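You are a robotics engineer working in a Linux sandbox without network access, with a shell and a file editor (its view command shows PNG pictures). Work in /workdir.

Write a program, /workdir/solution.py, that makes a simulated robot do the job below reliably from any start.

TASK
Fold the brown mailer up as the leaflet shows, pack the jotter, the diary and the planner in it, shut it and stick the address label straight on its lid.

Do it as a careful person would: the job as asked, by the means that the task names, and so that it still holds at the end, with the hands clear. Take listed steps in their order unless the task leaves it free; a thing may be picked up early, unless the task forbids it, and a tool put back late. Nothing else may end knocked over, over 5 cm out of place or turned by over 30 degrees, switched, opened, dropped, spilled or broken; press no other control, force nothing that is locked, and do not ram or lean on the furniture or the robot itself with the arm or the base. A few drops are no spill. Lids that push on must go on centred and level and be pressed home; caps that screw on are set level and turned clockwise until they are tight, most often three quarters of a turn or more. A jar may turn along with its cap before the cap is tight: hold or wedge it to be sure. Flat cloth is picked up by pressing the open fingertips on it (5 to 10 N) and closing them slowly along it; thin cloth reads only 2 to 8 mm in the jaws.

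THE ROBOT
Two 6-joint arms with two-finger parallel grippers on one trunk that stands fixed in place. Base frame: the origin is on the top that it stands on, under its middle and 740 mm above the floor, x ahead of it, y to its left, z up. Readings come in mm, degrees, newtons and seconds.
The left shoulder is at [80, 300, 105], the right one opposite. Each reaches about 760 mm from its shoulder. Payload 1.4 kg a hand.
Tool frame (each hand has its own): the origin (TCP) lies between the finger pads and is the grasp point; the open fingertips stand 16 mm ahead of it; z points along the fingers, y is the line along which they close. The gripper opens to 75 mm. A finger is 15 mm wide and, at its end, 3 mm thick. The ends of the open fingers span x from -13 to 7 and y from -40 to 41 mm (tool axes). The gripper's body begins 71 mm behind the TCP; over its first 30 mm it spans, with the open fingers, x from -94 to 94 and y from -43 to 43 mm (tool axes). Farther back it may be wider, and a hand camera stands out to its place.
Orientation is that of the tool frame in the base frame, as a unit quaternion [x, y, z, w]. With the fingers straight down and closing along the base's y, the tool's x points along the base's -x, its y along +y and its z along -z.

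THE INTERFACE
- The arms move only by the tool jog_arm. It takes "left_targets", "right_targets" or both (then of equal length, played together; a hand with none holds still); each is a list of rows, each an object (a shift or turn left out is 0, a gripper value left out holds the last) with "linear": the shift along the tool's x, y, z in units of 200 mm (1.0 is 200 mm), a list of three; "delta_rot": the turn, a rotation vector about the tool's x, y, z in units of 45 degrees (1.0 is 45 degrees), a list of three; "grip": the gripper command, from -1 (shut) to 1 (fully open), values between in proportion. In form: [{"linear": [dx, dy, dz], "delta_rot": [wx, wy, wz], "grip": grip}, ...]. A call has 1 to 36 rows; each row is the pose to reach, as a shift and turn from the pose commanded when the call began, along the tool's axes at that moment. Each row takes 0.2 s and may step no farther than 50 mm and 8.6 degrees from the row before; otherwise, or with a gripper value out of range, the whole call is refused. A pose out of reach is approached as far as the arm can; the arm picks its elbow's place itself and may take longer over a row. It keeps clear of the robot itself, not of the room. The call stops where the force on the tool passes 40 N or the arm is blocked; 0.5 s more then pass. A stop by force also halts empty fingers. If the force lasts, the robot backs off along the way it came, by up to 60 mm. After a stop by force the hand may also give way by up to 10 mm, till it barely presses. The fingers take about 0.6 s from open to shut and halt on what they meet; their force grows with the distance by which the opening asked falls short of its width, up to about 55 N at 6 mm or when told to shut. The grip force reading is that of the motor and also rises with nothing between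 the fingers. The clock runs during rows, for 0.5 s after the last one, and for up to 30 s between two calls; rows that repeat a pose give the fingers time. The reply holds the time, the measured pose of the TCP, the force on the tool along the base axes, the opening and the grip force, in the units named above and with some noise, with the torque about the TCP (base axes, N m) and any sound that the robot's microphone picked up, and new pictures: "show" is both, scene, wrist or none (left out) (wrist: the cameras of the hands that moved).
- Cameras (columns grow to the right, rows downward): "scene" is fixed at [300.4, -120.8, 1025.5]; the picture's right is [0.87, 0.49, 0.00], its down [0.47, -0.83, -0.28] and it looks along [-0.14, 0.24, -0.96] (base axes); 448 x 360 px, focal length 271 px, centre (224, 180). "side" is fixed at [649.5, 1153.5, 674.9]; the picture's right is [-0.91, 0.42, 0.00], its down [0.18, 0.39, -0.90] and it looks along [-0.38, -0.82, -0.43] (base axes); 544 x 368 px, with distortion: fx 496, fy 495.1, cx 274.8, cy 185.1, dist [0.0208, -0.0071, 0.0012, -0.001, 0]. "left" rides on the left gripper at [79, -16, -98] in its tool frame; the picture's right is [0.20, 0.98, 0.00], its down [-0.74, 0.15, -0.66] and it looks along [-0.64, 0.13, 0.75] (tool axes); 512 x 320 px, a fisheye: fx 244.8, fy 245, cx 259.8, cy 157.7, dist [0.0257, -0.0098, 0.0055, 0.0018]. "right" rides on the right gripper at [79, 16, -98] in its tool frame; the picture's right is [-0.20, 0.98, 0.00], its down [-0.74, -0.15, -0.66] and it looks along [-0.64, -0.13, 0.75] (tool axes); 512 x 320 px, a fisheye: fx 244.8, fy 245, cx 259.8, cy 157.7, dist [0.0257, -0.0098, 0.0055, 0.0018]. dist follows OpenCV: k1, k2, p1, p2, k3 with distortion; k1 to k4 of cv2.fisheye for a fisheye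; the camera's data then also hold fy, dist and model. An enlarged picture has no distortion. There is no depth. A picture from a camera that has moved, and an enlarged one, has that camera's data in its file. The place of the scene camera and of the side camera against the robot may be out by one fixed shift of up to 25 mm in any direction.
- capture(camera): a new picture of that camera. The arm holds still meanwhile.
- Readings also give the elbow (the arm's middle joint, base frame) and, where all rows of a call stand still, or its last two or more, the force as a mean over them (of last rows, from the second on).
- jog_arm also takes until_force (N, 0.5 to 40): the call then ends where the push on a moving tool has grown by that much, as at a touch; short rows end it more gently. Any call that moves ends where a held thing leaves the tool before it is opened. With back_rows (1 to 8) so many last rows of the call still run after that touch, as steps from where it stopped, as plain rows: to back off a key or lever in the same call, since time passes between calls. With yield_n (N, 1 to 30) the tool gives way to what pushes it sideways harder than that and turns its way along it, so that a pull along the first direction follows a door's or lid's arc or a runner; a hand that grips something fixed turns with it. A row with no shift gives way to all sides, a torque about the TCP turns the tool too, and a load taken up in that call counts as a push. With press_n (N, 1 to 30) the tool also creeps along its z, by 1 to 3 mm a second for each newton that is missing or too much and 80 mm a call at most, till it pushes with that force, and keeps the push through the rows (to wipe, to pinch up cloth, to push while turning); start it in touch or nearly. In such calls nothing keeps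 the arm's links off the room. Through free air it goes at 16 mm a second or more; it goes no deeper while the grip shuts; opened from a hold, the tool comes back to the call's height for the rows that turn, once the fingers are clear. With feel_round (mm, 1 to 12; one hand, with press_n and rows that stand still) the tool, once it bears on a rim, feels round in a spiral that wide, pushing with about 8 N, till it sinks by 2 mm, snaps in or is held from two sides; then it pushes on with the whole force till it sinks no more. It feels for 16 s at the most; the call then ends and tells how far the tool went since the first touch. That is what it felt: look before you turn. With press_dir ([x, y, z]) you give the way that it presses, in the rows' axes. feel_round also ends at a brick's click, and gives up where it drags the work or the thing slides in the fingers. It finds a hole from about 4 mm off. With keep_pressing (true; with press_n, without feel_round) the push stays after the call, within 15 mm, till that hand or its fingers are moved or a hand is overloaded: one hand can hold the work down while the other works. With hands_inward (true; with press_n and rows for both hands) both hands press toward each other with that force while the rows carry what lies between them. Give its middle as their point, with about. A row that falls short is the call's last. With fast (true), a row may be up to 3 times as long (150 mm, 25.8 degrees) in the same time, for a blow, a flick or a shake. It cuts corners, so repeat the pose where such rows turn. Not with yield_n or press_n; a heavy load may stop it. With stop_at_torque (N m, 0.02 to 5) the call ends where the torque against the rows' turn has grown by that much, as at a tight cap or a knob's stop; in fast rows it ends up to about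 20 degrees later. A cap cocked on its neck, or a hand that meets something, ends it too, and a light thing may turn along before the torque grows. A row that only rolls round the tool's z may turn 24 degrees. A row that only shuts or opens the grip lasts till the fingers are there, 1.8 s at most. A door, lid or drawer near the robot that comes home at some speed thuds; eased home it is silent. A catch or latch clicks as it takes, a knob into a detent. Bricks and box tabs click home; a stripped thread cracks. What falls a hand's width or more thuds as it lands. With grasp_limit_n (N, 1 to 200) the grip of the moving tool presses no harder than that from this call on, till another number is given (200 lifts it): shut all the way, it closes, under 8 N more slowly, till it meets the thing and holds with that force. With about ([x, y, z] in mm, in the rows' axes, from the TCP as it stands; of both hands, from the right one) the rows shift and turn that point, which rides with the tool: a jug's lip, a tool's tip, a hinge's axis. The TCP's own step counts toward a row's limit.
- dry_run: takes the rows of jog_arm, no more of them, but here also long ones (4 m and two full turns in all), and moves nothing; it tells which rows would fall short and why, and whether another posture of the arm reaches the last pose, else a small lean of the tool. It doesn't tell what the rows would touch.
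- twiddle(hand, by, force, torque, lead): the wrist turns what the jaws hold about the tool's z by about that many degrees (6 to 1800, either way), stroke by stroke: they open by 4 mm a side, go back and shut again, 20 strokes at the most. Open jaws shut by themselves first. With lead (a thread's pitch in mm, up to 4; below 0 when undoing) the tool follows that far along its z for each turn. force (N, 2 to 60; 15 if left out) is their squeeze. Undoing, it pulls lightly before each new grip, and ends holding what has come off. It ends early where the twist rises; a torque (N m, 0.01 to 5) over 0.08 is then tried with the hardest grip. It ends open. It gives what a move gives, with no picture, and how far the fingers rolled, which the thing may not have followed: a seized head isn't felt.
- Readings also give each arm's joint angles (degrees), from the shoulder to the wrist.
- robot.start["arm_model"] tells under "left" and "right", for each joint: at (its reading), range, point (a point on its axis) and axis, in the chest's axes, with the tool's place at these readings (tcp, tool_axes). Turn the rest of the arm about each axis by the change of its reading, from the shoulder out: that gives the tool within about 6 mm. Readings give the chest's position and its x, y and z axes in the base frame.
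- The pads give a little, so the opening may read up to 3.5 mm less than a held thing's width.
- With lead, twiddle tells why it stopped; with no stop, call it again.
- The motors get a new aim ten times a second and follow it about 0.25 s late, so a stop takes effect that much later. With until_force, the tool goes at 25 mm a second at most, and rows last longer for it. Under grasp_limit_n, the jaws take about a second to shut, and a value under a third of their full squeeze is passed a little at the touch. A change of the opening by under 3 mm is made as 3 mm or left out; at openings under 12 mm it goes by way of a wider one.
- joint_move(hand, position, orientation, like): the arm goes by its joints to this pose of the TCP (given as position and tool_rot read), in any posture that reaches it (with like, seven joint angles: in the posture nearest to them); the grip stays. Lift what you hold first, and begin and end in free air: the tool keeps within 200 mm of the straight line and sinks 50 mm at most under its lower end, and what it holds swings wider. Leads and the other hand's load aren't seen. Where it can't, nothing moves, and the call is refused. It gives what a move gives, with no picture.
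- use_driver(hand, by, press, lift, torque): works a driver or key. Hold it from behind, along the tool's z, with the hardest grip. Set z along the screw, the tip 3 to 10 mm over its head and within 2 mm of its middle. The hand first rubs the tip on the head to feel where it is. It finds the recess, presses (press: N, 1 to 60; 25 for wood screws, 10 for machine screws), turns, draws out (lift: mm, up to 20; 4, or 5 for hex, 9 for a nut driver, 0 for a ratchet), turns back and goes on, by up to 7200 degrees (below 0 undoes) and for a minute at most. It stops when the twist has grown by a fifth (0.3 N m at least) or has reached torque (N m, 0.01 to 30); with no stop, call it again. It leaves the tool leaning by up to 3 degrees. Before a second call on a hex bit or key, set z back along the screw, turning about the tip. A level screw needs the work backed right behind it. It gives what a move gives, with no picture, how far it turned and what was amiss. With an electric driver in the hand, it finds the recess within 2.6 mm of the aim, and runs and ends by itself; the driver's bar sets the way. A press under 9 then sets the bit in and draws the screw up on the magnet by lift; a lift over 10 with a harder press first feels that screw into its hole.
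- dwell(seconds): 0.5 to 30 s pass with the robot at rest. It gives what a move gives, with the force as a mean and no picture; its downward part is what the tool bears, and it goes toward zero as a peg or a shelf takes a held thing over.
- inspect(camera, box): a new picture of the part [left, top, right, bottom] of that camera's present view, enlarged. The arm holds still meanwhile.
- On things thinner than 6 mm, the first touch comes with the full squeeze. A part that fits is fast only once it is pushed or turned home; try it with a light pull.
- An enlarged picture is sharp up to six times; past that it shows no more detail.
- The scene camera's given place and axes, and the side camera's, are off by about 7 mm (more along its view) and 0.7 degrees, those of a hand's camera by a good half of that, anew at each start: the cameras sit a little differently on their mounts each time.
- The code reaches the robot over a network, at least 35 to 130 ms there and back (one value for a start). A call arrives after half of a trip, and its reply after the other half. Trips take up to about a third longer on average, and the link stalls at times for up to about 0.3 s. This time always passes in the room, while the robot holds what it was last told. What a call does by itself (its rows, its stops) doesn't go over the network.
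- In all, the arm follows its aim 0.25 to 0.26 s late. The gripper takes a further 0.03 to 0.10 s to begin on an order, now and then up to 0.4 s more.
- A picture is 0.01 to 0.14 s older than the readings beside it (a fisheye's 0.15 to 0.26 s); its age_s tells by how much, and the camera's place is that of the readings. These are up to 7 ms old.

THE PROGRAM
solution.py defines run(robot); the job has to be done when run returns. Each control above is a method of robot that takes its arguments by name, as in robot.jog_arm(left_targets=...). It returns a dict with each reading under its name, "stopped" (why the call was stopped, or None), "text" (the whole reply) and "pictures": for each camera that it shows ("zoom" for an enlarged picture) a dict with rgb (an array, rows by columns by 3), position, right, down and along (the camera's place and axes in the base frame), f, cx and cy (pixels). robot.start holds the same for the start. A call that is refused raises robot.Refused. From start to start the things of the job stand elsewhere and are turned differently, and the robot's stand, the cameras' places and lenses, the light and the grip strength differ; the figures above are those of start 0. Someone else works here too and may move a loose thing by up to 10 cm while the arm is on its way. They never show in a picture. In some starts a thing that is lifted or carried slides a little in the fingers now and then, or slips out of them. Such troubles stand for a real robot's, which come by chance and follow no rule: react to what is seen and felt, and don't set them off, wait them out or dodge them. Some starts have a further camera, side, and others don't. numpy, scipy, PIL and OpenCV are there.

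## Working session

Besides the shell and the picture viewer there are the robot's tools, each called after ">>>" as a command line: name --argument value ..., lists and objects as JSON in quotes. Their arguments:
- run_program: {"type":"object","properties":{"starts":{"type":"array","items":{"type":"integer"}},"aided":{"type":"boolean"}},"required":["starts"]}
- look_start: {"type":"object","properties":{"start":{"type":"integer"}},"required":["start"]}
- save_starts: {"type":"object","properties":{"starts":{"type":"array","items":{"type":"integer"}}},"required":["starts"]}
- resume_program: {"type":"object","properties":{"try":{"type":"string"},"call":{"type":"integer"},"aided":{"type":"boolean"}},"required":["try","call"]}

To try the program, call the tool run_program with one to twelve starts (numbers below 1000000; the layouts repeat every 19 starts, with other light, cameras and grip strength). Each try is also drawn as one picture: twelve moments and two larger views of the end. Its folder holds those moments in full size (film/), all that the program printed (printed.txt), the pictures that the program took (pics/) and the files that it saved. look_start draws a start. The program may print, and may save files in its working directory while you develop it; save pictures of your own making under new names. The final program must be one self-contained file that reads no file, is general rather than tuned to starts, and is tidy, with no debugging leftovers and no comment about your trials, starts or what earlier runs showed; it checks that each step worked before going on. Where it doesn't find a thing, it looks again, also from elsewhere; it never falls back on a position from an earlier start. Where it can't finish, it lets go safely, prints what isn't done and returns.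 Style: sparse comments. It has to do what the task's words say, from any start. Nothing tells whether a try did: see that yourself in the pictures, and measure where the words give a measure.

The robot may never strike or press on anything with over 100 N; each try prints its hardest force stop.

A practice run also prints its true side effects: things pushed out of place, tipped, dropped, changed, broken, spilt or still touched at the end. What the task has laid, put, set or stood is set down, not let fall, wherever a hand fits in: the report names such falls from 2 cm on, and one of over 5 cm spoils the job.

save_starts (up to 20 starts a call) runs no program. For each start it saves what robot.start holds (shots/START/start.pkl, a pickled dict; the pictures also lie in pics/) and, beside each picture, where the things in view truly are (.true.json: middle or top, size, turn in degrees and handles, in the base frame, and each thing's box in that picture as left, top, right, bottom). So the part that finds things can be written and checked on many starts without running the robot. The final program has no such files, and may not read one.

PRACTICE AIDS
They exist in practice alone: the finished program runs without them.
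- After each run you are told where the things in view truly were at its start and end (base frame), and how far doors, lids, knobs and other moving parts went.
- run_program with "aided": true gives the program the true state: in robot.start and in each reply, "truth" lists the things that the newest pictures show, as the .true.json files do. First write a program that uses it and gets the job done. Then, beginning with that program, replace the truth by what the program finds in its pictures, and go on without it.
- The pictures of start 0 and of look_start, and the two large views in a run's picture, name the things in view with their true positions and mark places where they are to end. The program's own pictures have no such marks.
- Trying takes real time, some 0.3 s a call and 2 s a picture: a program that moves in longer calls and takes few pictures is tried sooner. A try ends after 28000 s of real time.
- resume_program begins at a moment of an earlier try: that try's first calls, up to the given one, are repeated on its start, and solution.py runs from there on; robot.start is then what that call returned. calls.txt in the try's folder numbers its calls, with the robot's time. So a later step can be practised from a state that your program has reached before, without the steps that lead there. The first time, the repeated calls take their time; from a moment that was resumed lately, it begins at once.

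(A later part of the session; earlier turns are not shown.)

```bash
cd /workdir && cat src/eyes.py && sed -n 1,400p src/job.py
```

```text
ARM_ERRORS = np.array([1, 1.5, 1.5, 2, 3, 4, 7, 7, 5, 0.5, 0.8, 3, 3, 7, 0.4, 0.4, 0.4])
SCENE_ERRORS = vec(15, 15, 18, 0.7, 0.7, 0.7)


class Eyes:
    def __init__(self, rig):
        self.rig, pictures = rig, rig.start['pictures']
        self.grey = {name: colour_cast(pic['rgb']) for name, pic in pictures.items()}
        self.wide, self.scene_fix = View(pictures['scene']), np.eye(4)
        self.cameras = {arm: inv(arm.shown) @ View(pictures[arm.side]).T for arm in rig.arms}
        self.fixed = np.vstack([[(0, 0, 10, 58)], [(0, 0, z, 38) for z in range(30, 800, 35)], *rig.columns.values()])

    def scene(self, points=None, border=25):
        """The scene camera's picture, enlarged around the points."""
        if points is None:
            pic = self.rig.call('capture', camera='scene')['pictures']['scene']
        else:
            uv = self.wide.project(points, self.scene_fix @ self.wide.T)
            size = vec(*self.wide.card.shape[::-1])
            half = size * np.clip(((np.ptp(uv, axis=0) + border * self.wide.f / 500) / size).max(), 1 / 6, 1) / 2
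            centre = np.clip((uv.min(0) + uv.max(0)) / 2, half, size - half)
            box = np.r_[centre - half, centre + half].round().astype(int).tolist()
            pic = self.rig.call('inspect', camera='scene', box=box)['pictures']['zoom']
        view = View(pic, self.grey['scene'])
        view.T = self.scene_fix @ view.given
        view.hide(np.vstack([self.fixed] + [arm.balls() + (0, 0, 0, 8) for arm in self.rig.arms]))
        return view

    def hand(self, arm):
        view = View(self.rig.call('capture', camera=arm.side)['pictures'][arm.side], self.grey[arm.side])
        view.arm, view.q, view.T = arm, arm.q, self.camera(arm, arm.q)
        own = moved(arm.T, hand_balls(arm.side, arm.opening)[:26]) + (0, 0, 0, 3)
        view.hide(np.vstack([self.fixed, own, arm.other.balls() + (0, 0, 0, 8)]))
        return view

    def camera(self, arm, q):
        return arm.forward(q) @ self.cameras[arm] @ arm.mount

    def viewpoints(self, arm, M, count, slants=(0, 65)):
        """Postures, as unlike as may be, in which the hand camera looks down at the blank."""
        angles = np.random.default_rng(0).uniform((0, slants[0], 0, 200, -70, -70), (360, slants[1], 360, 400, 70, 70), (20000, 6))
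        C = np.tile(np.eye(4), (len(angles), 1, 1))
        C[:, :3, :3] = Rot.from_euler('ZYZ', angles[:, :3], degrees=True).as_matrix() @ DOWN
        C[:, :3, 3] = M[:3, 3] + np.c_[angles[:, 4:], np.zeros(len(C))] - angles[:, 3:4] * C[:, :3, 2]
        T = C @ inv(self.cameras[arm])
        q, margin = arm.solve(T)
        q = q[(margin > 8) & (T[:, 2, 3] > 70) & (T[:, 2, 2] < 0) & (T[:, 0, 3] > 170) & (C[:, 2, 3] > 130)][:400]
        q = q[arm.clearance(q, self.rig.solids()) > 38]
        picked = [arm.q]
        for _ in range(min(count, len(q))):
            picked.append(q[np.linalg.norm((q[:, None] - picked) * (2, 1, 1, 1, 1, 0.5), axis=2).min(1).argmax()])
        todo, at = picked[1:], arm.q
        while todo:
            at = todo.pop(int(np.argmin([np.linalg.norm((p - at) * arm.SPEED) for p in todo])))
            yield arm.forward(at)

    def adjust(self, M, scene, sights, u):
        """Fits the errors of both arms and of the cameras so that all pictures of the flat blank agree."""
        def take(u):
            for arm, p in zip(self.rig.arms, u[:34].reshape(2, -1) * ARM_ERRORS):
                arm.offsets, arm.mount = p[:6], pose(p[11:14], from_rotvec(p[14:]))
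                arm.place = pose(arm.kin.foot + p[6:9], from_rotvec((*p[9:11], 0))) @ pose(-arm.kin.foot)
            self.scene_fix = nudged(scene.view.given, u[34:40] * SCENE_ERRORS) @ inv(scene.view.given)
            return M @ flat_pose(*u[40:] * self.freedom)

        def errors(u):
            poses = dict.fromkeys(PANELS, take(u))
            parts = [e.errors(self.camera(e.view.arm, e.view.q), poses) for e in sights]
            return np.concatenate([tamed(e, 2) / 5 for e in parts]
                                  + [tamed(scene.errors(self.scene_fix @ scene.view.given, poses), 1) / 1.5, u])

        u = descend(errors, u, 12, 0.002)
        return u, take(u)

    freedom = vec(50, 50, 10)

    def table_edge(self, views):
        """Where, ahead of the robot, all pictures show a straight border in the table's plane."""
        xs, ys = np.arange(280.0, 480.0), np.arange(-250.0, 500.0, 5)
        best = []
        for slant in np.linspace(-0.024, 0.024, 9):
            grid = np.stack(np.broadcast_arrays(xs[:, None] + slant * (ys - 100), ys, 0.0), -1)
            score = np.zeros(len(xs) - 4)
            for view in views:
                uv = view.project(grid)
                light, seen = view.sample(view.light, uv), view.sample(view.clear * (view.card < 0.3), uv) > 0.9
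                step = np.clip(light[4:] - light[:-4], -0.15, 0.15) * (seen[4:] & seen[:-4])
                score += np.abs(step.reshape(len(score), -1, 10).sum(2)).sum(1)
            best.append(((score - np.median(score)).max(), xs[score.argmax() + 2]))
        return max(best)[1]
SIGN = {1: '+', -1: '-'}
LOCKED = {'outer': 90, 'top': 81, 'inner': 98, 'front ear': 90, 'back ear': 90}
LABEL_PLACE = flat_pose(0, 0, 180, 65.5)


def panel(M, name, **folds):
    return panel_poses(M, folds)[name]


def level(M):
    return flat_pose(*M[:2, 3], yaw_of(M))


def label_pinch(az, dip, height=0.0):
    return tip_at((33, -18, height), toward(az, 90 - dip, 90), (-2, 0, 10))


class Job(Rig):
    def __init__(self, robot):
        super().__init__(robot)
        self.M, self.folds, self.creases, self.filled = None, {}, set(), False
        self.edge, self.books, self.label, self.pinch = None, {}, None, None
        self.hold, self.held, self.jaws, self.borne = None, None, 60, 0

    def solids(self, low=True, mailer=True):
        """What the arms keep clear of: the post, the leaflet stands, the bench's other things and the work itself."""
        I, edge = np.eye(4), self.edge or 420
        out = [post((0, 0), 30, 1500), post((0, 0), 48, 100), block(pose((-72, 0, 0), rot(EY, -25)), (-400, 0), (-900, 900), -40, 400),
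               block(I, (edge - 215 if self.edge else 130, edge - 185), (-900, -338), 0, 205)]
        if low:
            out += [block(I, (-400, edge), (-900, 900), -40, 0), block(I, (-400, edge), (-900, -170), 0, 35)]
        if self.label is None:
            out.append(block(I, (-400, edge), (390, 900), 0, 80))
        else:
            out.append(block(self.label, (-103, 17), FEEDER[2:], -75, 0))
        out += [block(T, (-27, 27), (-43, 43), 0, 16) for T in self.books.values()]
        if mailer and self.M is not None:
            out += [prism(T, PANELS[name][3], 0, CARD) for name, T in panel_poses(self.M, self.folds).items()]
        return out

    def room(self, arm, path, opening, low=True):
        """How far a path keeps from the joints' limits and from all but the mailer."""
        q, margin = arm.solve(path)
        return min(2 * margin.min(), arm.clearance(q, self.solids(low, False), opening, alone=not low).min())

    def rest(self, arm):
        G = pose((470, 540, 190), toward(30, 35)) if arm is self.left else pose((500, -270, 190), toward(4, 35))
        if gap(arm.T, G)[0] > 25:
            arm.travel(G)

    def wait(self, seconds):
        self.call('dwell', seconds=seconds)

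    def picture(self, border):
        view = self.eyes.scene(np.vstack([apply(T, CORNERS[name]) for name, T in panel_poses(self.M, self.folds).items()]), border)
        if self.filled:
            view.card = np.clip(np.linalg.norm(view.tint, axis=2) / 0.09 - 1, 0, 1)
            cv2.drawContours(view.card, cv2.findContours(np.uint8(view.card > 0.6), cv2.RETR_EXTERNAL, cv2.CHAIN_APPROX_SIMPLE)[0], -1, 1, -1)
        return view

    def look(self, *free, far=False, tilted=False):
        """Finds the mailer anew, from farther and with the arms out of the way if need be. The creases named may have turned far."""
        loose = {**dict.fromkeys(free, 12), **dict.fromkeys(sorted(self.creases - set(free)), 3)}
        loose, fits = {name: spread for name, spread in loose.items() if name in self.creases}, []
        for wide in (far, True, True):
            slack = ((60, 60) if wide else (15, 15)) + ((6, 4, 5) if tilted else (0, 0, 0)) + (15 if wide else 6,)
            fits.append(fit_mailer(self.picture(130 if wide else 25), self.M if tilted else level(self.M), self.folds, slack, loose))
            if fits[-1][0] < 0.2:
                break
            for arm in self.arms if wide else ():
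                if not arm.bears:
                    self.rest(arm)
        self.miss, M, folds = min(fits, key=lambda fit: fit[0])
        if self.miss > 0.35:
            raise Trouble('the mailer does not look as it should')
        self.M, self.folds = M, folds

    def in_place(self):
        """Whether the mailer still lies where it was seen."""
        view = self.picture(40)
        miss, (less, M, _) = misfit(view, self.M, self.folds), fit_mailer(view, self.M, self.folds, (15, 15, 0, 0, 0, 6), {})
        self.note('in place', miss * 100, less * 100, gap(M, self.M)[0])
        return miss < 0.4 and (miss < less + 0.05 or gap(M, self.M)[0] < 9)

    def approach(self, arm, place, width):
        """Takes the hand to place(), and follows if the mailer is moved meanwhile."""
        for _ in range(4):
            arm.travel(arm.eased(place()), width)
            if self.in_place():
                return
            self.rest(arm)
            self.look(far=True)
        raise Trouble('the mailer does not stay in place')

    def survey(self):
        """Finds the blank, then learns from it how far the arms and cameras are out."""
        for _ in range(3):
            self.rest(self.left)
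            self.find_blank()
            if self.calibrate():
                return
        raise Trouble('the blank is not to be seen')

    def calibrate(self):
        """False if the blank was not seen well, or was moved meanwhile."""
        eyes = self.eyes
        view = eyes.scene(apply(self.M, [(x, y, 0) for x in (-297, 124) for y in (-236, 236)]), 10)
        M = self.M
        scene = refine(view, lambda u: (nudged(view.T, u * SCENE_ERRORS), M, {}), np.zeros(6), (12, 8, 4, 3))[1]
        sights, u = [], np.zeros(43)
        for arm in self.arms:
            for G in eyes.viewpoints(arm, M, 8):
                try:
                    arm.travel(G)
                except Trouble:
                    continue
                seen = eyes.hand(arm)

                def state(v):
                    return nudged(seen.T, v * (15, 15, 15, 4, 4, 4)), M, {}

                edges = refine(seen, state, align(seen, state, 6))[1]
                if edges.good > max(70, 0.7 * edges.expected):
                    sights.append(edges)
            self.rest(arm)
        M, before = self.M, refine(view, lambda u: (view.T, M @ flat_pose(*u * 9), {}), np.zeros(3))[0] * 9
        view = self.picture(10)
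        _, after, _ = fit_mailer(view, M, {}, (15, 15, 0, 0, 0, 6), {})
        self.note('moved', gap(after, M @ flat_pose(*before)), misfit(view, after, {}) * 100)
        if max(gap(after, M @ flat_pose(*before))) > 2.5 or misfit(view, after, {}) > 0.2 or len(sights) < 8:
            return False
        u, self.M = eyes.adjust(M, scene, sights, u)
        for arm in self.arms:
            arm.goal = arm.T
        for e in sights:
            e.view.T = eyes.camera(e.view.arm, e.view.q)
        self.edge = eyes.table_edge([e.view for e in sights])
        self.note('calibration', len(sights), self.edge)
        return True

    def find_blank(self):
        view = self.eyes.scene()
        best = None
        for yaw in (-25, 0, 25):
            def state(u):
                return view.T, flat_pose(*(vec(230, 170, yaw) + u * (80, 80, 20))), {}
            u, edges = refine(view, state, align(view, state, 3, (10, 4)), (6, 4))
            if best is None or edges.good > best[0]:
                best = edges.good, state(u)[1]
        self.M = best[1]

    def vantages(self, arm, points):
        """Takes the hand camera over each of these points in turn."""
        for x, y in points:
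            ways = [arm.eased(pose((x, y, z), toward(heading((x, y, 0) - arm.kin.foot), lean))) for z in (210, 170) for lean in (0, 20)]
            try:
                arm.travel(max(ways, key=lambda G: min(self.room(arm, [G], 75), 15)))
            except Trouble:
                continue
            yield self.eyes.hand(arm)

    def spot(self, view, name, near, reach, least):
        return spot_book(view, name, near, reach, least, [T for other, T in self.books.items() if other != name])

    def find_book(self, name):
        """Looks over the whole bench: from above, then through each hand."""
        def views():
            yield self.eyes.scene([(x, y, 0) for x in (-40, 390) for y in (-520, 160)])
            for arm in self.arms:
                self.rest(arm)
            yield self.eyes.scene()
            yield from self.vantages(self.right, [(self.edge - 60, -400), (250, -150)])
            self.rest(self.right)
            yield from self.vantages(self.left, [(260, 120)])

        for view in views():
            T = self.spot(view, name, flat_pose(170, -90, 0), 440, 0.35)
            self.note('find', name, spot_book.score, self.book_error(name, T))
            if T is not None and -70 < T[0, 3] < self.edge + 20:
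                self.books[name] = T
                return
        raise Trouble(f'the {name} is not to be seen')

    def book_grasp(self, name, berth):
        """An arm and its pose across the book, upright and central if that may be. None if no hand fits."""
        T, ways = self.books.pop(name), []
        for arm, az, lean, along in product(self.arms, (90, -90), (0, 15, -15, 30, -30), (0, 18, -18)):
            G = T @ tip_at((0, along, 3 + abs(lean) / 10), toward(az, lean))
            room = self.room(arm, [G, arm.eased(shift(G, (0, 0, 60)))], 75, False)
            cost = 25 * (lean != 0) + abs(lean) / 3 + abs(along) / 4 + abs(arm.solve(G)[0][5]) / 30 + 45 * (arm is self.left)
            if room > berth:
                ways.append((min(room, 14) * 3 - cost, arm, G))
        self.books[name] = T
        return max(ways, key=lambda way: way[0])[1:] if ways else None

    def draw_out(self, name):
        """Where no fingers fit beside the book, their tips on its cover draw it into the open."""
        T, ways = self.books.pop(name), []
        fixtures = [post((0, 0), 50, 20)] + self.feet
        for aside in (0, 30, -30, 60, -60):
            way = 80 * rot(EZ, aside) @ unit(vec(200, -60, 0) - T[:3, 3])
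            free = solid_gaps(fixtures, moved(shift(T, way / 2), BOOK_BALLS)).min()
            for arm, y, az in product(self.arms, (0, -22, 22), range(0, 360, 30)):
                G = tip_at(apply(T, (0, y, BOOK[2] + 2)), toward(az, 0))
                room = self.room(arm, [arm.eased(shift(G, (0, 0, 30)))] + [shift(G, t * way) for t in np.linspace(0, 1, 5)], 14, False)
                ways.append((min(room, 12) + min(free, 0) - abs(y) / 8 - abs(aside) / 10, arm, [G, shift(G, way)]))
        _, arm, path = max(ways, key=lambda way: way[0])
        self.rest(arm.other)
        self.stroke(arm, path, 14, 6)
        self.books[name] = shift(T, 0.8 * (path[1] - path[0])[:3, 3])

    def sight_book(self, name, berth):
        """Brings a hand over the book, and makes sure through its camera that the book is still there."""
        for _ in range(7):
            if name not in self.books:
                self.find_book(name)
            grasp = self.book_grasp(name, berth)
            if not grasp:
                self.draw_out(name)
                continue
            arm, G = grasp
            self.rest(arm.other)
            arm.travel(arm.eased(shift(G, (0, 0, 60))), 75)
            was = self.books.pop(name)
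            T = self.spot(self.eyes.hand(arm), name, was, 130, 0.55)
            self.note('sight', name, spot_book.score, T is not None and (inv(was) @ T)[:2, 3], self.book_error(name, T))
            if T is not None:
                self.books[name] = T @ flat_pose(0, 0, 180 * round(yaw_of(inv(was) @ T) / 180))
                grasp = self.book_grasp(name, berth)
                if gap(was, T)[0] < 30 and grasp and grasp[0] is arm:
                    return grasp
        raise Trouble(f'the {name} is not to be found under the hand')

    def carry_path(self, arm, G, end, height, approach):
        """A level way over the table that keeps its distance; the last stretch comes along the approach, unturned."""
        turn = (arm.solve(end)[0] - arm.solve(G)[0]) @ (arm.kin.sign[0], 0, 0, 0, 0, arm.kin.sign[2])
        turn += wrap(yaw_of(end @ inv(G)) - turn)
        first, last, solids, ways = G[:2, 3], end[:2, 3] - approach, self.solids(), []
        for via in [(first + last) / 2] + [vec(x, y) for x in (140, 190, 240, 290) for y in range(-330, 151, 80)]:
            legs = np.linalg.norm(via - first), np.linalg.norm(last - via)
            path = [arm.eased(pose((*p, height + 19), rot(EZ, turn * t) @ G[:3, :3]))
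                    for p, t in ((first, 0), (via, legs[0] / (sum(legs) + 1)), (last, 1), (end[:2, 3], 1))]
            q, margin = arm.solve(stepped(path[:3], 25, 12))
            room = np.minimum(arm.clearance(q, solids, BOOK[0]), 25)
            ways.append((min(margin.min(), 3) * 50 + room.min() * 20 + room.mean() * 10 - sum(legs), path))
        return max(ways, key=lambda way: way[0])[1]

    def carry_book(self, name, arm, G, target, height, approach=(0, 0), ready=lambda: True):
        """False if the book was missed, lost on the way, or brought back."""
        hold = inv(self.books.pop(name)) @ G
        end = max((target @ flat_pose(0, 0, a) @ hold for a in (0, 180)),
                  key=lambda P: min(self.room(arm, [P, arm.eased(shift(P, (0, 0, height)))], 60, False), 14) - abs(arm.solve(P)[0][5]) / 30)
        arm.travel(arm.eased(shift(G, (0, 0, 45))))
        path = [G]
        try:
            arm.line(G, step=10)
            if abs(arm.grip(0) - BOOK[0]) < 5:
                arm.load, arm.bears = moved(inv(hold), BOOK_BALLS), True
                path += stepped([G, *self.carry_path(arm, G, end, height, approach)], 15, 6)
                arm.follow(path[1:], hold=1)
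                arm.settle()
                if not ready():
                    raise Trouble('the place has moved')
                arm.line(end, step=10)
                if arm.opening > 45:
                    self.books[name] = target
        except Trouble:
            if arm.bears and arm.opening > 45:
                arm.back_along(path)
        arm.load, arm.bears = arm.load[:0], False
        arm.grip(60 if name in self.books else min(75, arm.opening + 15))
        arm.line(arm.eased(shift(arm.goal, (0, 0, max(0, height + 19 - arm.goal[2, 3])))))
        return name in self.books

    def park(self, name):
        """Lays the book aside, at the right; the left hand passes on what only it can reach."""
        spot = flat_pose(self.edge - 48, -226 - 96 * list(COVERS).index(name), 0)
        for berth in (9, 9, 15, 15, 15, 15):
            arm, G = self.sight_book(name, berth)
            if self.carry_book(name, arm, G, spot if arm is self.right else flat_pose(210, -50, 45), 45) and arm is self.right:
                return
        raise Trouble(f'the {name} cannot be moved')

    def clear_table(self):
        for name in COVERS:
            self.find_book(name)
        for name in sorted(COVERS, key=lambda name: -self.books[name][0, 3]):
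            self.park(name)
        self.rest(self.right)

    def stroke(self, arm, path, width, force):
        """Moves the fingertips along the table, pressing."""
        arm.travel(arm.eased(shift(path[0], (0, 0, 30))), width)
        try:
            arm.line(path[0], step=10)
            arm.follow([path[0]] * 5 + stepped(path, 8, 3), hold=2, press_n=force)
            away = vec(0, 0, 35)
        except Trouble:
            away = (path[0] - arm.T)[:3, 3] / 2 + (0, 0, 35)
        arm.told, arm.goal = arm.shown, arm.T
        arm.line(arm.eased(shift(arm.T, away)))

    def slide_blank(self):
        """Turns the flat blank by its edge and draws it forward until the front wall juts over the table's edge."""
        for _ in range(20):
            self.look(far=True)
            M, turn = self.M, wrap(-22 - yaw_of(self.M))
            side = -np.sign(turn)
            if abs(turn) > 5:
                way = vec(self.edge - 25 - apply(M, (68, -205, 0))[0], 150 - M[1, 3], 0)
            else:
                way = vec(self.edge + 34, 37, 0) - apply(M, (124, -72, 0))
            if abs(turn) > 5 and -15 < way[0] < 60 and abs(way[1]) < 80:
                path, turn = [pose(apply(M, (side * 68, -205, 17)), toward(60, 0))], np.clip(turn, -24, 24)
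                for t in np.linspace(0, 1, 8):
                    path.append(shift(path[-1], -side * (16 + abs(turn) / 0.18) / 8 * rot(EZ, t * turn) @ M[:3, 0]))
                self.rest(self.left)
                self.stroke(self.right, path, 0, 2)
                self.rest(self.right)
            elif abs(way[0]) > 5 or abs(way[1]) > 20:
                way[1] *= abs(way[1]) > 12
                far = np.linalg.norm(way)
                way *= (min(1.15 * far, 120) + min(19, 10 + far)) / far
                spots = [pose(apply(M, (x, y, CARD + 17)), toward(0, 0, roll)) for y in (0, -35, -70) for x in (-15, 20) for roll in (90, -90)]
                G = max(spots, key=lambda G: min(self.room(self.left, [G, shift(G, way)], 75, False), 15))
                self.stroke(self.left, [G, shift(G, way)], 75, 11)
            else:
                return self.rest(self.left)
        raise Trouble('the blank does not follow the fingers')

    def raise_front(self):
        arm, hold = self.right, pose((112, -72, CARD / 2), aim(rot(EZ, 133) @ EX, y=EZ))

        def at(a):
            return shift(panel(self.M, 'front', front=a) @ hold, (0, 0, min(4, a / 15)))

        for _ in range(3):
            self.slide_blank()
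            first = max(25, round(self.folds.get('front', 0)))
            arm.travel(at(first) @ pose((0, 0, -45)), 75)
            if self.in_place():
                arm.line(at(first), step=10)
                if arm.grip(0) > 1:
                    arm.follow([at(a) for a in range(first + 5, 121, 5)], hold=15)
                    arm.follow([at(a) for a in range(115, 69, -5)])
                    self.folds['front'] = 63
                    self.creases |= {'front', 'front ear+', 'front ear-'}
                arm.grip(50)
                arm.withdraw()
            self.rest(arm)
            self.look('front')
            if self.folds.get('front', 0) > 45:
                return
        raise Trouble('the front wall does not stay up')

    def take_front(self, y, lean, angle):
        """The left hand takes the front wall from above; self.held is its pose on that wall."""
        arm, self.hold = self.left, (y, lean, angle)
        self.held = pose((104, y, CARD / 2), aim(rot(EZ, 180 + np.sign(y) * lean) @ EX, x=np.sign(y) * EY))

        def slack():
            return (self.holder_pose(self.M) - self.holder_pose(self.M, angle))[:3, 3] * (1, 1, 0)

        def grasp():
            return shift(self.holder_pose(self.M, angle), slack())

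        for _ in range(3):
            self.M = level(self.M)
            self.approach(arm, lambda: grasp() @ pose((0, 0, -55)), self.jaws)
            with suppress(Trouble):
                arm.line(grasp(), step=10)
                if 1 < arm.grip(0) < 8:
                    self.M, self.folds['front'], self.borne, arm.bears = shift(self.M, slack()), angle, 0, True
                    return
            self.let_go()
            self.rest(arm)
            self.look('front')
        raise Trouble('the front wall is not between the fingers')

    def holder_pose(self, M, angle=None):
        return panel(M, 'front', front=self.folds['front'] if angle is None else angle) @ self.held

    def move_box(self, *goals, lift=2):
        """Moves the box by its front wall, and takes that again if it slips."""
        arm = self.left
        for _ in range(3):
            path, hand = stepped([self.M, *goals], 10, 4), inv(self.M) @ shift(arm.goal, (0, 0, self.borne))
            try:
                arm.follow([shift(M @ hand, (0, 0, lift)) for M in path] + [path[-1] @ hand], hold=1)
                self.M, self.borne = goals[-1], 0
                return
            except Trouble:
                if arm.opening > 1:
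                    raise
            self.M = level(arm.T @ inv(hand))
            self.let_go()
            self.look(far=True)
            self.take_front(*self.hold)
            goals = path[int(np.argmin([sum(gap(M, self.M)) for M in path])):]
```

```bash
cd /workdir && sed -n 401,867p src/job.py
```

```text
        raise Trouble('the box keeps slipping')

    def let_go(self):
        self.left.bears = False
        self.left.grip(self.jaws - 8)
        self.left.withdraw(55)

    def set_front(self):
        self.take_front(45, 12, 80)
        self.move_box(flat_pose(352, 138, 0))
        self.left.follow([shift(self.holder_pose(self.M, a), (0, 0, 2)) for a in range(85, 156, 5)])
        self.wait(25)
        self.left.follow([self.holder_pose(self.M, a) for a in range(150, 89, -5)])
        self.folds.update({'front': 90, 'front ear+': -14, 'front ear-': -14})

    def raise_back(self):
        arm, M = self.right, self.M
        self.move_box(M @ hinge(vec(0, 236, 0), -EX, 20), lift=0)
        self.M, self.folds['front'] = self.M @ hinge(vec(59, 0, 0), EY, -6), 84
        self.look(tilted=True)
        hold = pose((-103, -133, CARD / 2), aim(rot(EZ, 67) @ EX, x=EX))
        G = panel(self.M, 'back ear-', **self.folds) @ hold
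        arm.travel(G @ pose((0, 0, -40)), 55)
        arm.line(G, step=10)
        if arm.grip(0) < 1:
            raise Trouble('the back ear is not between the fingers')
        self.let_go()
        self.left.travel(pose((220, 720, 230), toward(70, 35)))

        def box(t, pitch):
            return M @ flat_pose(-72 * t, -6 - 12 * t, -12 * t) @ hinge(vec(59, 0, 0), EY, pitch)

        def at(a, t, pitch):
            return panel(box(t, pitch), 'back ear-', **{'back': a, 'back ear-': np.interp(a, (122, 165), (0, -36))}) @ hold

        arm.line(at(0, 0, 34), step=8, turn=4)
        arm.follow([at(a, min(1, a / 70), np.interp(a, (0, 90), (34, 22))) for a in range(5, 166, 4)], hold=3)
        self.wait(30)
        arm.follow([at(a, 1, np.interp(a, (90, 120), (6, 22))) for a in range(160, 89, -5)], hold=1)
        arm.grip(40)
        arm.withdraw()
        self.M = M @ flat_pose(-80, -13, -6)
        self.folds.update(front=87, back=85, lid=-6)
        self.creases |= {'back', 'lid', 'back ear-', 'back ear+'}
        self.rest(arm)
        self.look('back', 'lid', 'front')
        if min(self.folds['back'], self.folds['front']) < 70:
            raise Trouble('the front and back walls do not stay up')

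    def hold_for(self, s):
        self.rest(self.right)
        self.take_front(*(78, 22, 86) if s < 0 else (-68, 22, 89))
        if s < 0:
            self.move_box(flat_pose(275, 145, 5))
        else:
            tip = hinge(vec(0, -100, 0), EX, 4)
            self.move_box(self.M @ tip, flat_pose(290, 110, -100) @ tip, flat_pose(305, 110, -150) @ tip,
                          flat_pose(275, 160, 168) @ tip, flat_pose(275, 160, 168))
        self.bear_down()

    def bear_down(self):
        self.left.settle()
        self.left.line(shift(self.left.goal, (0, 0, self.borne - 2)))
        self.borne = 2

    def regrip(self, angle):
        """The wall turns a little between the pads whenever they bear the box."""
        self.left.grip(30)
        self.look('front', 'outer-', 'outer+')
        self.M, self.folds['front'], self.borne = level(self.M), angle, 0
        self.left.line(self.holder_pose(self.M))
        self.left.settle()
        self.left.grip(0)
        self.bear_down()

    def fold_ear(self, s, end):
        arm, name = self.right, f'{end} ear{SIGN[s]}'
        self.look('back', 'lid')
        x, first, last = (-99, vec(80, 60, 70), vec(135, 50, 20)) if end == 'back' else (95, vec(95, 45, 0), vec(62, 50, -12))
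        wall = self.folds[end]

        def at(a):
            az, lean, roll = first + (last - first) * max(a, 0) / 165
            folds = {name: a, end: np.interp(a, (90, 160), (wall, min(wall, 68) if end == 'back' and s < 0 else wall - 2))}
            p = apply(panel(self.M, name, **folds), (x, s * 136, -4))
            return tip_at(p, self.M[:3, :3] @ toward(-s * az, lean, -s * roll))

        arm.travel(at(-30) @ pose((0, 0, -50)), 0)
        arm.line(at(-30), step=10)
        arm.follow([at(a) for a in range(-22, 169, 10)])
        self.wait(20)
        arm.follow([at(a) for a in range(155, 49, -15)])
        arm.withdraw(70)
        self.folds.update({name: 97, end: min(wall, 68) if end == 'back' and s < 0 else wall})

    def right_back(self, s):
        """Folding its ear has pushed the back wall outward: a push on the wing sets it upright again."""
        arm = self.right

        def at(a, off):
            p = apply(panel(self.M, 'back', back=a), (-190, s * 122, -off))
            return tip_at(p, self.M[:3, :3] @ (toward(70, 50, 45) if s < 0 else toward(-90, 62, 45)))

        self.move_box(flat_pose(275, 145, 5) if s < 0 else flat_pose(275, 150, 170))
        self.look('back', 'lid')
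        start = at(self.folds['back'] - 8, 9)
        arm.travel(start @ pose((0, 0, -45)), 0)
        arm.line(start, at(80, 3), at(97, 3), step=10, hold=3)
        arm.line(at(76, 9), at(76, 9) @ pose((0, 0, -45)))
        self.folds['back'] = max(86, self.folds['back'])
        if s < 0:
            self.rest(arm)
            self.move_box(flat_pose(265, 155, -35))
        self.regrip(90)

    def raise_flap(self, s):
        """The left hand tips the box so that the right fingers get under the side flap and lift it."""
        arm, M = self.right, flat_pose(275, 145, 5) if s < 0 else flat_pose(275, 160, 182)

        def at(u, z, lean):
            return M @ tip_at((0, s * (98 + u), z), rot(EX, -s * lean) @ aim(-EZ, x=s * EX))

        self.move_box(M, M @ hinge(vec(0, -s * (236 if s < 0 else 100), 0), s * EX, 11 if s < 0 else 14))
        arm.travel(at(170, 60, 58), 0)
        arm.line(at(165, 36, 58), at(100, 34, 58), step=10)
        self.move_box(M, lift=0)
        arc = [at(105 * math.cos(a), 105 * math.sin(a), 60 - 6 * a) for a in np.radians(range(23, 96, 6))]
        arm.follow(arc, hold=15)
        arm.follow(arc[:1:-2] + [at(125, 80, 58)])
        self.folds['outer' + SIGN[s]] = 46
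        self.creases.add('outer' + SIGN[s])
        self.look('outer' + SIGN[s])
        if self.folds['outer' + SIGN[s]] < 25:
            raise Trouble('the side flap does not stay up')

    def roll_side(self, s):
        self.look('back', 'lid')
        arm, M, tag = self.right, level(self.M), SIGN[s]

        def at(u, z, lean, width):
            R = rot(EX, -s * lean) @ rot(EY, np.interp(lean, (15, 58), (19, 30))) @ aim(-EZ, x=EX)
            return M @ tip_at((6, s * (98 + u), z), R, (-2, -s * np.sign(R[1, 1]) * width / 2, 16))

        def rolled(phi):
            c, n = math.cos(math.radians(phi)), math.sin(math.radians(phi))
            inner = vec(-6.5 * phi / 180, 66.8) + np.interp(phi, (40, 150), (30, 44)) * vec(-n, c) + 1.5 * vec(c, n)
            span = inner - vec(1.5, np.interp(phi, (45, 90, 135, 180), (45, 42, 33, 22.8)))
            width = float(np.linalg.norm(span))
            return at(*inner, min(58, heading(span * (-1, 1))), width), width

        arc = [at(105 * math.cos(a), 105 * math.sin(a), 58 - 5 * a, 0) for a in np.radians(range(35, 96, 6))]
        arm.travel(arc[0], 0)
        arm.follow(arc, hold=1)
        self.folds['outer' + tag], self.heard = 88, ''
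        widths = [10, 20, 30, 40, 50, 52, 52]
        arm.follow([at(-9, 104 - w / 8, 50 + w / 8, w) for w in widths], widths)
        for first, squeeze in ((20, 12), (165, 17), (145, 12), (165, 20)):
            arm.follow(*zip(*map(rolled, range(first, 181, 5))), grasp_limit_n=200)
            arm.grip(0)
            arm.grip(0, grasp_limit_n=squeeze, hold=3)
            with suppress(Trouble):
                arm.line(shift(arm.goal, (0, 0, -18)), step=2, hold=1)
            arm.grip(20, grasp_limit_n=200)
            if 'click' in self.heard:
                break
        self.folds.update({name + tag: angle for name, angle in LOCKED.items()}, front=89, back=88 if s < 0 else 90)
        self.creases -= {name + tag for name in LOCKED} | ({'front', 'back'} if s > 0 else set())
        arm.line(shift(arm.goal, (0, 0, 88)))
        self.let_go()
        self.rest(arm)
        self.look('lid')

    def set_for_packing(self):
        self.jaws, self.filled = 29, True
        self.take_front(-70, 15, 89)
        self.move_box(flat_pose(275, 80, -155))
        self.let_go()
        self.rest(self.left)

    def pack(self, name, layer):
        for _ in range(6):
            self.rest(self.right)
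            self.look('lid')
            place = level(self.M) @ flat_pose(3, 0, 0, CARD + BOOK[2] * layer + 1)
            arm, G = self.sight_book(name, 5)
            if arm is self.left or G[2, 2] > -0.99:
                self.park(name)
                continue
            self.carry_book(name, arm, G, place, 85, -55 * place[:2, 0], self.in_place)
            if gap(arm.T, place)[0] < 160:
                T = spot_book(self.eyes.hand(arm), name, place, 60, 0.35)
                self.note('packed', name, spot_book.score, T is not None and where(inv(place) @ T))
                if T is not None:
                    self.books[name] = T
                    if (np.abs(apply(inv(place) @ T, [(x, y, 0) for x in (-27, 27) for y in (-43, 43)])).max(0) < (52, 76, 9)).all():
                        return
        raise Trouble(f'the {name} is not packed')

    def fold_tuck(self):
        arm = self.right
        self.rest(arm)
        self.look()
        self.take_front(-70, 15, 89)
        self.move_box(flat_pose(275, 150, 152))
        self.bear_down()
        self.look('lid')

        def at(a, lid):
            K = crease_frame(self.M, {**self.folds, 'lid': lid}, 'tuck')
            return K @ pose(R=rot(EZ, a)) @ pose((38, 0, 73), rot(EY, -85) @ aim(-EX, y=EY))

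        lid = self.folds['lid']
        arm.travel(at(0, lid) @ pose((0, 0, -45)), 50)
        arm.line(at(0, lid), step=10)
        if arm.grip(0) < 1:
            raise Trouble('the tuck is not between the fingers')
        arm.follow([at(a, np.interp(a, (60, 130), (lid, -24))) for a in range(5, 136, 5)])
        self.wait(15)
        arm.follow([at(a, np.interp(a, (80, 130), (6, -24))) for a in range(130, 79, -5)])
        arm.grip(30)
        arm.withdraw(50)
        self.folds.update(tuck=76, lid=-3)
        self.creases.add('tuck')

    def squeeze(self, name, start, radius, station, tilt, flip, most):
        """One finger brings the panel round, the other backs the lid, until the two lie flat on each other."""
        arm = self.right
        self.look('lid')
        K = crease_frame(self.M, self.folds, name)

        def at(a):
            r = np.interp(a, (60, 170), radius)
            tip = rot(EZ, a) @ vec(r, -1.5, 0)
            span = tip + vec(np.interp(a, (45, 90, 135, 180), (22, 25, 32, r)), 1.5, 0)
            width, lean = min(float(np.linalg.norm(span)), 68), min(most, 90 - heading(span))
            R = rot(EZ, -lean) @ rot(EY, tilt) @ aim(-EX, y=flip * EY)
            return K @ tip_at(tip + station * EZ, R, (-2, flip * width / 2, 16)), width

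        def sweep(angles, **how):
            arm.follow(*map(list, zip(*map(at, angles))), **how)

        G, width = at(start)
        arm.travel(G @ pose((0, 0, -45)), width)
        arm.line(G, step=10)
        sweep(range(start, 66, 5), hold=1)
        sweep(range(65, 176, 5), hold=2)
        arm.grip(0)
        self.wait(25)
        sweep(range(170, 69, -10), hold=1)
        arm.withdraw(60)
        self.folds[name] = 104

    def fold_wing(self, s):
        self.rest(self.right)
        if s > 0:
            self.let_go()
            self.look('lid', 'tuck')
            self.take_front(1, 0, 89)
            self.move_box(flat_pose(280, 140, 135))
        else:
            self.move_box(flat_pose(290, 130, 75), flat_pose(275, 145, 10))
        self.bear_down()
        self.squeeze('wing' + SIGN[s], -22, (47, 32), -s * 180, 5 if s > 0 else -9, s, 42 if s > 0 else 56)

    def set_for_closing(self):
        self.rest(self.right)
        self.move_box(flat_pose(292, 150, 25))
        self.let_go()
        self.rest(self.left)

    def shut(self):
        """One finger swings the lid down while the other keeps the tuck bent in."""
        arm = self.left
        self.look('lid')
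        rest = self.folds['lid']

        def at(lid, tuck=114, width=None):
            K = crease_frame(self.M, {**self.folds, 'lid': lid}, 'tuck')
            lean = np.interp(lid, (5, 68, 78, 96), (30, 41, 66, 100)) + 0.42 * (114 - tuck)
            tip, out = vec(0.25 * (114 - tuck) - 36, -1.5, 0), rot(EZ, tuck) @ -EY
            width = width or (1.5 - out @ tip) / (out @ rot(EZ, -lean) @ EY)
            tip -= np.interp(tuck, (66, 85), (0, 6)) * np.interp(lid, (50, 70), (1, 0.3)) * rot(EZ, -25) @ EX
            return K @ tip_at(tip, rot(EZ, -lean) @ rot(EY, -33) @ aim(-EX, y=EY), (-2, -width / 2, 16)), width

        def play(steps, **how):
            arm.follow(*map(list, zip(*steps)), **how)

        self.approach(arm, lambda: at(rest - 3, 64, 75)[0] @ pose((0, 0, -40)), 75)
        arm.line(at(rest - 3, 64, 75)[0], step=10)
        play([at(rest + (a - 66) / 5, a) for a in range(66, 115, 3)], hold=1)
        play(map(at, [*range(12, 69, 3), *range(68, 79, 2)]))
        play([at(a, width=46) for a in range(80, 97, 2)], hold=3)
        self.wait(20)
        arm.line(shift(arm.goal, (0, 0, 15)), step=3)
        arm.line(shift(arm.goal, (0, 0, 50)), step=8)
        self.folds.update(lid=91, tuck=88)
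        self.creases.clear()
        self.rest(arm)
        self.look()
        self.note('lid', self.lid_angle())

    def lid_angle(self):
        """Seen through the right hand's camera, from low down."""
        arm = self.right
        G = next(self.eyes.viewpoints(arm, shift(self.M, (0, 0, 60)), 1, (66, 76)))
        arm.travel(G, 75)
        view = self.eyes.hand(arm)
        self.rest(arm)
        fits = [fit_mailer(view, self.M, {**self.folds, 'lid': lid}, (3, 3, 1.5, 0, 0, 1), {'lid': 12}) for lid in (91, 70)]
        return min(fits, key=lambda fit: fit[0])[2]['lid']

    def find_label(self):
        arm = self.left

        def views():
            bench = [(x, y, 75) for x in (-40, 390) for y in (370, 700)]
            yield self.eyes.scene(bench)
            arm.travel(pose((330, 200, 210), toward(-20, 30)))
            yield self.eyes.scene(bench)
            yield from self.vantages(arm, [(330, 480), (200, 560)])

        for view in views():
            T = spot_label(view, flat_pose(190, 560, 0, 75), 210, 60, [FEEDER], 0.5)
            if T is not None:
                self.label = T
                closer = spot_label(self.eyes.scene([T[:3, 3]], 90), T, 12, 6, [FEEDER], 0.5)
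                self.label = T if closer is None else closer
                self.note('label', spot_label.score, self.label_error())
                return
        raise Trouble('the label is not to be seen')

    def label_grasp(self):
        """The flattest pinch of the label's free corner: the fingers' azimuth, and the hand's pose on the label."""
        def worth(az, dip):
            G = self.label @ label_pinch(az, dip)
            return min(self.room(self.left, [G @ pose((0, 0, -35)), G, shift(G, (0, 0, 70))], 24), 3) * 10 - dip - az / 10

        return max(((az, dip) for az in range(80, 151, 5) for dip in range(10, 31, 3)), key=lambda p: worth(*p))

    def turn_box(self):
        """Pushes the shut box round to where the left hand can lay the label on it."""
        self.find_label()
        arm, az = self.left, self.label_grasp()[0]

        def turned(a):
            return level(self.M) @ hinge(vec(0, -113 * np.sign(a), 0), EZ, a)

        def worth(a):
            G = turned(a) @ LABEL_PLACE @ label_pinch(az, 28, 8)
            return min(self.room(arm, [G, G @ pose((0, 0, -30)), shift(G, (0, 0, 45))], 12), 20) - abs(a) / 5

        for _ in range(5):
            self.look()
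            turn = max(range(-60, 61, 3), key=worth)
            self.note('turn', turn, worth(turn), worth(0))
            if worth(0) > worth(turn) - 6:
                return
            places = [level(self.M) @ flat_pose(16, 0, 0)] + [turned(a) for a in np.linspace(0, turn + 3 * np.sign(turn), 8)]
            ways = [[T @ tip_at((64, np.sign(turn) * 80, 45), toward(180, 12, roll)) for T in places] for roll in (90, 135, 180, -135, -90)]
            path = max(ways, key=lambda way: self.room(arm, way + [shift(way[-1], (0, 0, 45))], 0))
            arm.travel(arm.eased(shift(path[0], (0, 0, 45))), 0)
            arm.line(*path, step=8, hold=2)
            self.M = places[-1]
            away = shift(path[-1], 14 * self.M[:3, 0])
            arm.line(away, arm.eased(shift(away, (0, 0, 50))))

    def held_label(self):
        """The label's pose in the left hand's axes, or None if it is not there."""
        arm = self.left
        near = arm.T @ inv(label_pinch(*self.pinch))
        T = spot_label(self.eyes.scene([near[:3, 3]], 90), near, 14, 12, [], 0.25)
        self.note('held label', spot_label.score, T is not None and where(inv(near) @ T))
        return None if T is None else inv(arm.T) @ T

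    def pick_label(self):
        arm = self.left
        for _ in range(4):
            self.pinch = self.label_grasp()
            G = self.label @ label_pinch(*self.pinch)
            arm.travel(shift(G, (0, 0, 70)), 24)
            T = spot_label(self.eyes.hand(arm), self.label, 30, 12, [FEEDER], 0.4)
            self.note('label close', spot_label.score, T is not None and where(inv(self.label) @ T))
            if T is not None and gap(self.label, T)[0] < 14:
                arm.travel(shift(G @ pose((0, 0, -35)), (0, 0, 12)))
                arm.line(G @ pose((0, 0, -30)), G, step=8)
                arm.settle()
                arm.grip(0)
                arm.line(shift(G, (0, 0, 20)), step=3)
                arm.line(shift(G, 20 * self.label[:3, 0] + (0, 0, 70)), step=5)
                return
            self.rest(arm)
            self.find_label()
        raise Trouble('the label is not to be found under the hand')

    def dab(self, arm, P, **how):
        arm.line(arm.goal, shift(P, (0, 0, 7)), shift(P, (0, 0, 1)), step=8)
        arm.follow([arm.goal] * 6, press_n=5, **how)
        arm.told = arm.shown

    def lay_label(self):
        """The right fingertips hold the label down while the left finger slides out from under it."""
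        arm, other, (az, dip) = self.left, self.right, self.pinch
        self.look()
        self.approach(arm, lambda: level(self.M) @ LABEL_PLACE @ label_pinch(az, 28, 45), None)
        arm.settle()
        held = self.held_label()
        if held is None:
            raise Trouble('the label is not in the fingers')
        L = level(self.M) @ LABEL_PLACE
        ahead = L[:3, :3] @ rot(EZ, az) @ EX
        G = shift(L @ level(inv(label_pinch(az, dip) @ held)) @ label_pinch(az, 28, 9), 7 * ahead)
        arm.line(shift(G, (0, 0, 30)))
        arm.settle()
        arm.line(G, step=4)
        ways = [tip_at(apply(L, (-12, 12, 0)), toward(a, lean, roll)) for a in range(60, 151, 15) for lean in (15, 30) for roll in (0, 45)]
        P = max(ways, key=lambda P: self.room(other, [P, P @ pose((0, 0, -35))], 0))
        other.travel(P @ pose((0, 0, -40)), 0)
        self.dab(other, P, keep_pressing=True)
        arm.line(shift(G, (0, 0, 3)), width=12, hold=3)
        arm.line(shift(arm.goal, -30 * ahead), step=3)
        arm.line(shift(arm.goal, (0, 0, 40)))
        other.line(shift(P, (0, 0, 30)))
        self.rest(other)
        self.rest(arm)

    def press_label(self):
        arm = self.right
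        self.look()
        L = level(self.M) @ LABEL_PLACE
        spots = [tip_at(apply(L, (x, y * (-1) ** i, 0)), toward(60, 15)) for i, x in enumerate(np.linspace(-34, 34, 5)) for y in (24, 8, -8, -24)]
        arm.travel(shift(spots[0], (0, 0, 35)), 0)
        for P in spots:
            self.dab(arm, P)
            arm.goal = shift(P, (0, 0, 7))
        arm.line(shift(arm.goal, (0, 0, 35)))
        self.rest(arm)
        self.look()
        L = level(self.M) @ LABEL_PLACE
        T = spot_label(self.picture(10), L, 40, 30, [], 0.25)
        self.note('stuck', spot_label.score, T is not None and where(inv(L) @ T))

    def steps(self):
        yield self.survey,
        yield self.clear_table,
        yield self.rest, self.right
        yield self.raise_front,
        yield self.set_front,
        yield self.raise_back,
        for s in (-1, 1):
            yield self.hold_for, s
            yield self.fold_ear, s, 'back'
            yield self.fold_ear, s, 'front'
            yield self.raise_flap, s
            yield self.right_back, s
            yield self.roll_side, s
        yield self.set_for_packing,
        for layer, name in enumerate(COVERS):
            yield self.pack, name, layer
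        yield self.fold_tuck,
        yield self.fold_wing, 1
        yield self.fold_wing, -1
        yield self.set_for_closing,
        yield self.shut,
        yield self.turn_box,
        yield self.pick_label,
        yield self.lay_label,
        yield self.press_label,
```

```bash
cd /workdir && cat devlib.py | head -120; ls runs | tail -8; nproc; free -g | head -2
```

```text
import json,pickle,glob,sys,os
from PIL import Image
for _f in ("base","kin","model","solids","mailer","camera","fit","match","arm","eyes","job","dev","dev2"): exec(open(f'/workdir/src/{_f}.py').read())
def load(f):
    f=f[:-4] if f.endswith('.png') else f
    c=json.load(open(f+'.json')); c['rgb']=np.array(Image.open(f+'.png').convert('RGB')); return View(c)
def save(im,f='v/a.png'): Image.fromarray(im).save(f)
def tile(ims,cols):
    h=max(i.shape[0] for i in ims); w=max(i.shape[1] for i in ims)
    out=np.zeros((h*((len(ims)+cols-1)//cols),w*cols,3),'u1')
    for k,i in enumerate(ims): out[k//cols*h:k//cols*h+i.shape[0],k%cols*w:k%cols*w+i.shape[1]]=i if i.ndim==3 else i[...,None]
    return out
def truth0(i):
    T={}
    for f in glob.glob(f'/workdir/shots/{i}/pics/*.true.json'):
        for t in json.load(open(f))['things']: T.setdefault(t['name'],t)
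    return T
def true_M(i):
    T=truth0(i); c=np.array(T['brown mailer']['centre'][:2]); return pose((*c,0),rot(EZ,T['brown mailer']['yaw']-90))
np.set_printoptions(precision=1,suppress=True,linewidth=200)
def overlay(v,C,M,folds,edges=None,k=1):
    im=(v.rgb*(0.6+0.4*v.clear[...,None])).astype('u1'); im=cv2.resize(im,None,fx=k,fy=k,interpolation=cv2.INTER_CUBIC)
    for n,T in panel_poses(M,folds).items():
        cv2.polylines(im,[np.round(((np.clip(v.project(apply(T,CORNERS[n]),C),-2e3,2e3)+.5)*k-.5)*16).astype('i4')],True,(0,255,255),1,cv2.LINE_AA,4)
    if edges is not None:
        for a,b in (edges.found+.5)*k: cv2.circle(im,(int(a),int(b)),1,(255,0,0),-1)
    return im
def job_at(run, stage):
    """A job restored from a checkpoint, with no robot."""
    d=sorted(glob.glob(f'/workdir/runs/{run}*'))[-1]; saved,first,shots=pickle.load(open(d+'/ck.pkl','rb'))
    for p in first['pictures'].values(): p['rgb']=cv2.imdecode(p['rgb'],1)
    class R: start=first; say=print
    j=DevJob(R()); j.restore(saved[stage][1]); j.shots=shots; j.dir=d
    return j
def why(j, arm, G, opening=None, skip=()):
    """margin, and the nearest things"""
    q,m=arm.solve(G); b=arm.balls(q,opening); S=j.solids()
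    names=['pole','polefoot','rear','tall','table','low','feeder']+list(j.books)+list(PANELS)
    g=dict(zip(names,solid_gaps(S,b))); g['own']=ball_gap(b[:-16],j.columns[arm.side]); g['other']=ball_gap(b,arm.other.balls())
    return round(float(m)), [(k,round(float(v))) for k,v in sorted(g.items(),key=lambda t:t[1]) if k not in skip][:4]

def part(b): return ['tip','fin','fin','wedge','fin2','wedge','wedge'][b%7] if b<14 else 'body%d'%((b-14)//4) if b<26 else ['m1','m2','m3','stalk','stalk','cam'][b-26] if b<32 else 'up' if b<38 else 'fore' if b<45 else ['link3','wrist','swing'][b-45]
def pairs(a,b,n=4):
    d=np.linalg.norm(a[:,None,:3]-b[None,:,:3],axis=-1)-a[:,None,3]-b[None,:,3]; out={}
    for k in np.argsort(d.ravel())[:200]:
        i,j=np.unravel_index(k,d.shape); out.setdefault((part(i),part(j)),round(d[i,j]))
    return list(out.items())[:n]
def read_balls(j,arm,r):
    arm.read(r); return np.vstack([moved(arm.shown,hand_balls(arm.side,arm.opening)),link_balls(arm.kin,arm.q)])
def pics(run,kind='zoom'):
    """log index -> picture file"""
    d=sorted(glob.glob(f'/workdir/runs/{run}'))[-1]; saved,_,shots=pickle.load(open(d+'/ck.pkl','rb')); L=pickle.load(open(d+'/log.pkl','rb')); off=saved[min(saved)][0]
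    fs=sorted([f for f in glob.glob(d+'/pics/*.png') if not os.path.basename(f).startswith('000')],key=lambda z:int(os.path.basename(z).split('_')[0]))
    calls=[i for i,l in enumerate(L) if l[0] in('inspect','capture')]
    return {i+off:f for i,f in zip(calls,fs[len(fs)-len(calls):])}
def near(P,n): return P[min(P,key=lambda k:(abs(k-n),k))]
def img(f): return np.array(Image.open(f).convert('RGB'))
# builds the list of looks with truth: lookset(runs) -> dicts with view
def lookset(*runs):
    out=[]
    for run in runs:
      for d in sorted(glob.glob(f'/workdir/runs/{run}*')):
        if not os.path.exists(d+'/ck.pkl'): continue
        saved,_,shots=pickle.load(open(d+'/ck.pkl','rb')); L=pickle.load(open(d+'/log.pkl','rb'))
        off=saved[min(saved)][0]
        zs=[(z,json.load(open(z[:-4]+'.json'))) for z in sorted(glob.glob(d+'/pics/*zoom.png'),key=lambda z:int(os.path.basename(z).split('_')[0]))]
        calls=[i for i,l in enumerate(L) if l[0]=='inspect']; zs=zs[len(zs)-len(calls):]
        for s in shots:
            i=s['n']-off-1
            if i not in calls: continue
            z,c=zs[calls.index(i)]
            if abs(c['cx']-L[i][2]['pictures']['zoom']['cx'])>.2: print('mismatch',d,s['n']); continue
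            out.append({**s,'file':z,'run':os.path.basename(d)})
    return out
def view_of(s):
    c=json.load(open(s['file'][:-4]+'.json')); c['rgb']=np.array(Image.open(s['file']).convert('RGB')); v=View(c,s['grey']); v.T=s['T']
    v.clear=np.unpackbits(s['clear'])[:v.card.size].reshape(v.card.shape).astype('f4'); return v
074_start15
074_start8
075_start0
075_start1
075_start12
075_start4
075_start7
075_start8
2
               total        used        free      shared  buff/cache   available
Mem:               3           0           3           0           0           3
```

```bash
cd /workdir && sed -n '/stage 5 /,$p' runs/075_start1/log.txt | cut -c1-200 | head -30
```

```text
[129] #### stage 5 raise_back 19:37:02
[130] l 305.1 [412, 212, 108] e [1, 2, -1] 1 F [-1, -1, -1] o 2.2 
[131] # look 132 was (352,150,75) 0 t-20,-6 is (352,151,70) 1 t-19,-7 f=83 fe+=-13 fe-=-13 o+=4 | m4 err (2,-1,9) -0 t0,-1 
[132] r 306.3 [499, -270, 190] e [-1, 0, 0] 0 F [0, -1, -2] o 54.7 
[133] r 317.5 [226, -52, 193] e [-10, -39, 73] 7 F [1, -2, 2] o 54.7 
[134] r 320.6 [246, 6, 156] e [9, 19, 35] 12 F [2, -2, 3] o 54.7 
[135] r 321.6 [245, 4, 154] e [8, 17, 33] 12 F [0, -1, 1] o 54.7 
[136] r 322.5 [244, 5, 154] e [8, 18, 34] 12 F [0, 0, 0] o 54.7 
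[137] r 324.3 [252, 24, 115] e [0, 1, 5] 1 F [-1, -4, 2] o 54.7 
[138] r 325.4 [252, 22, 112] e [1, 0, 1] 1 F [0, 0, 0] o 0.0 
[138] # Traceback (most recent call last):
  File "solution.py", line 1968, in run
    step(*args)
    ~~~~^^^^^^^
  File "solution.py", line 1340, in raise_back
    raise Trouble('the back ear is not between the fingers')
<run_path>.Trouble: the back ear is not between the fingers
 19:37:29
```

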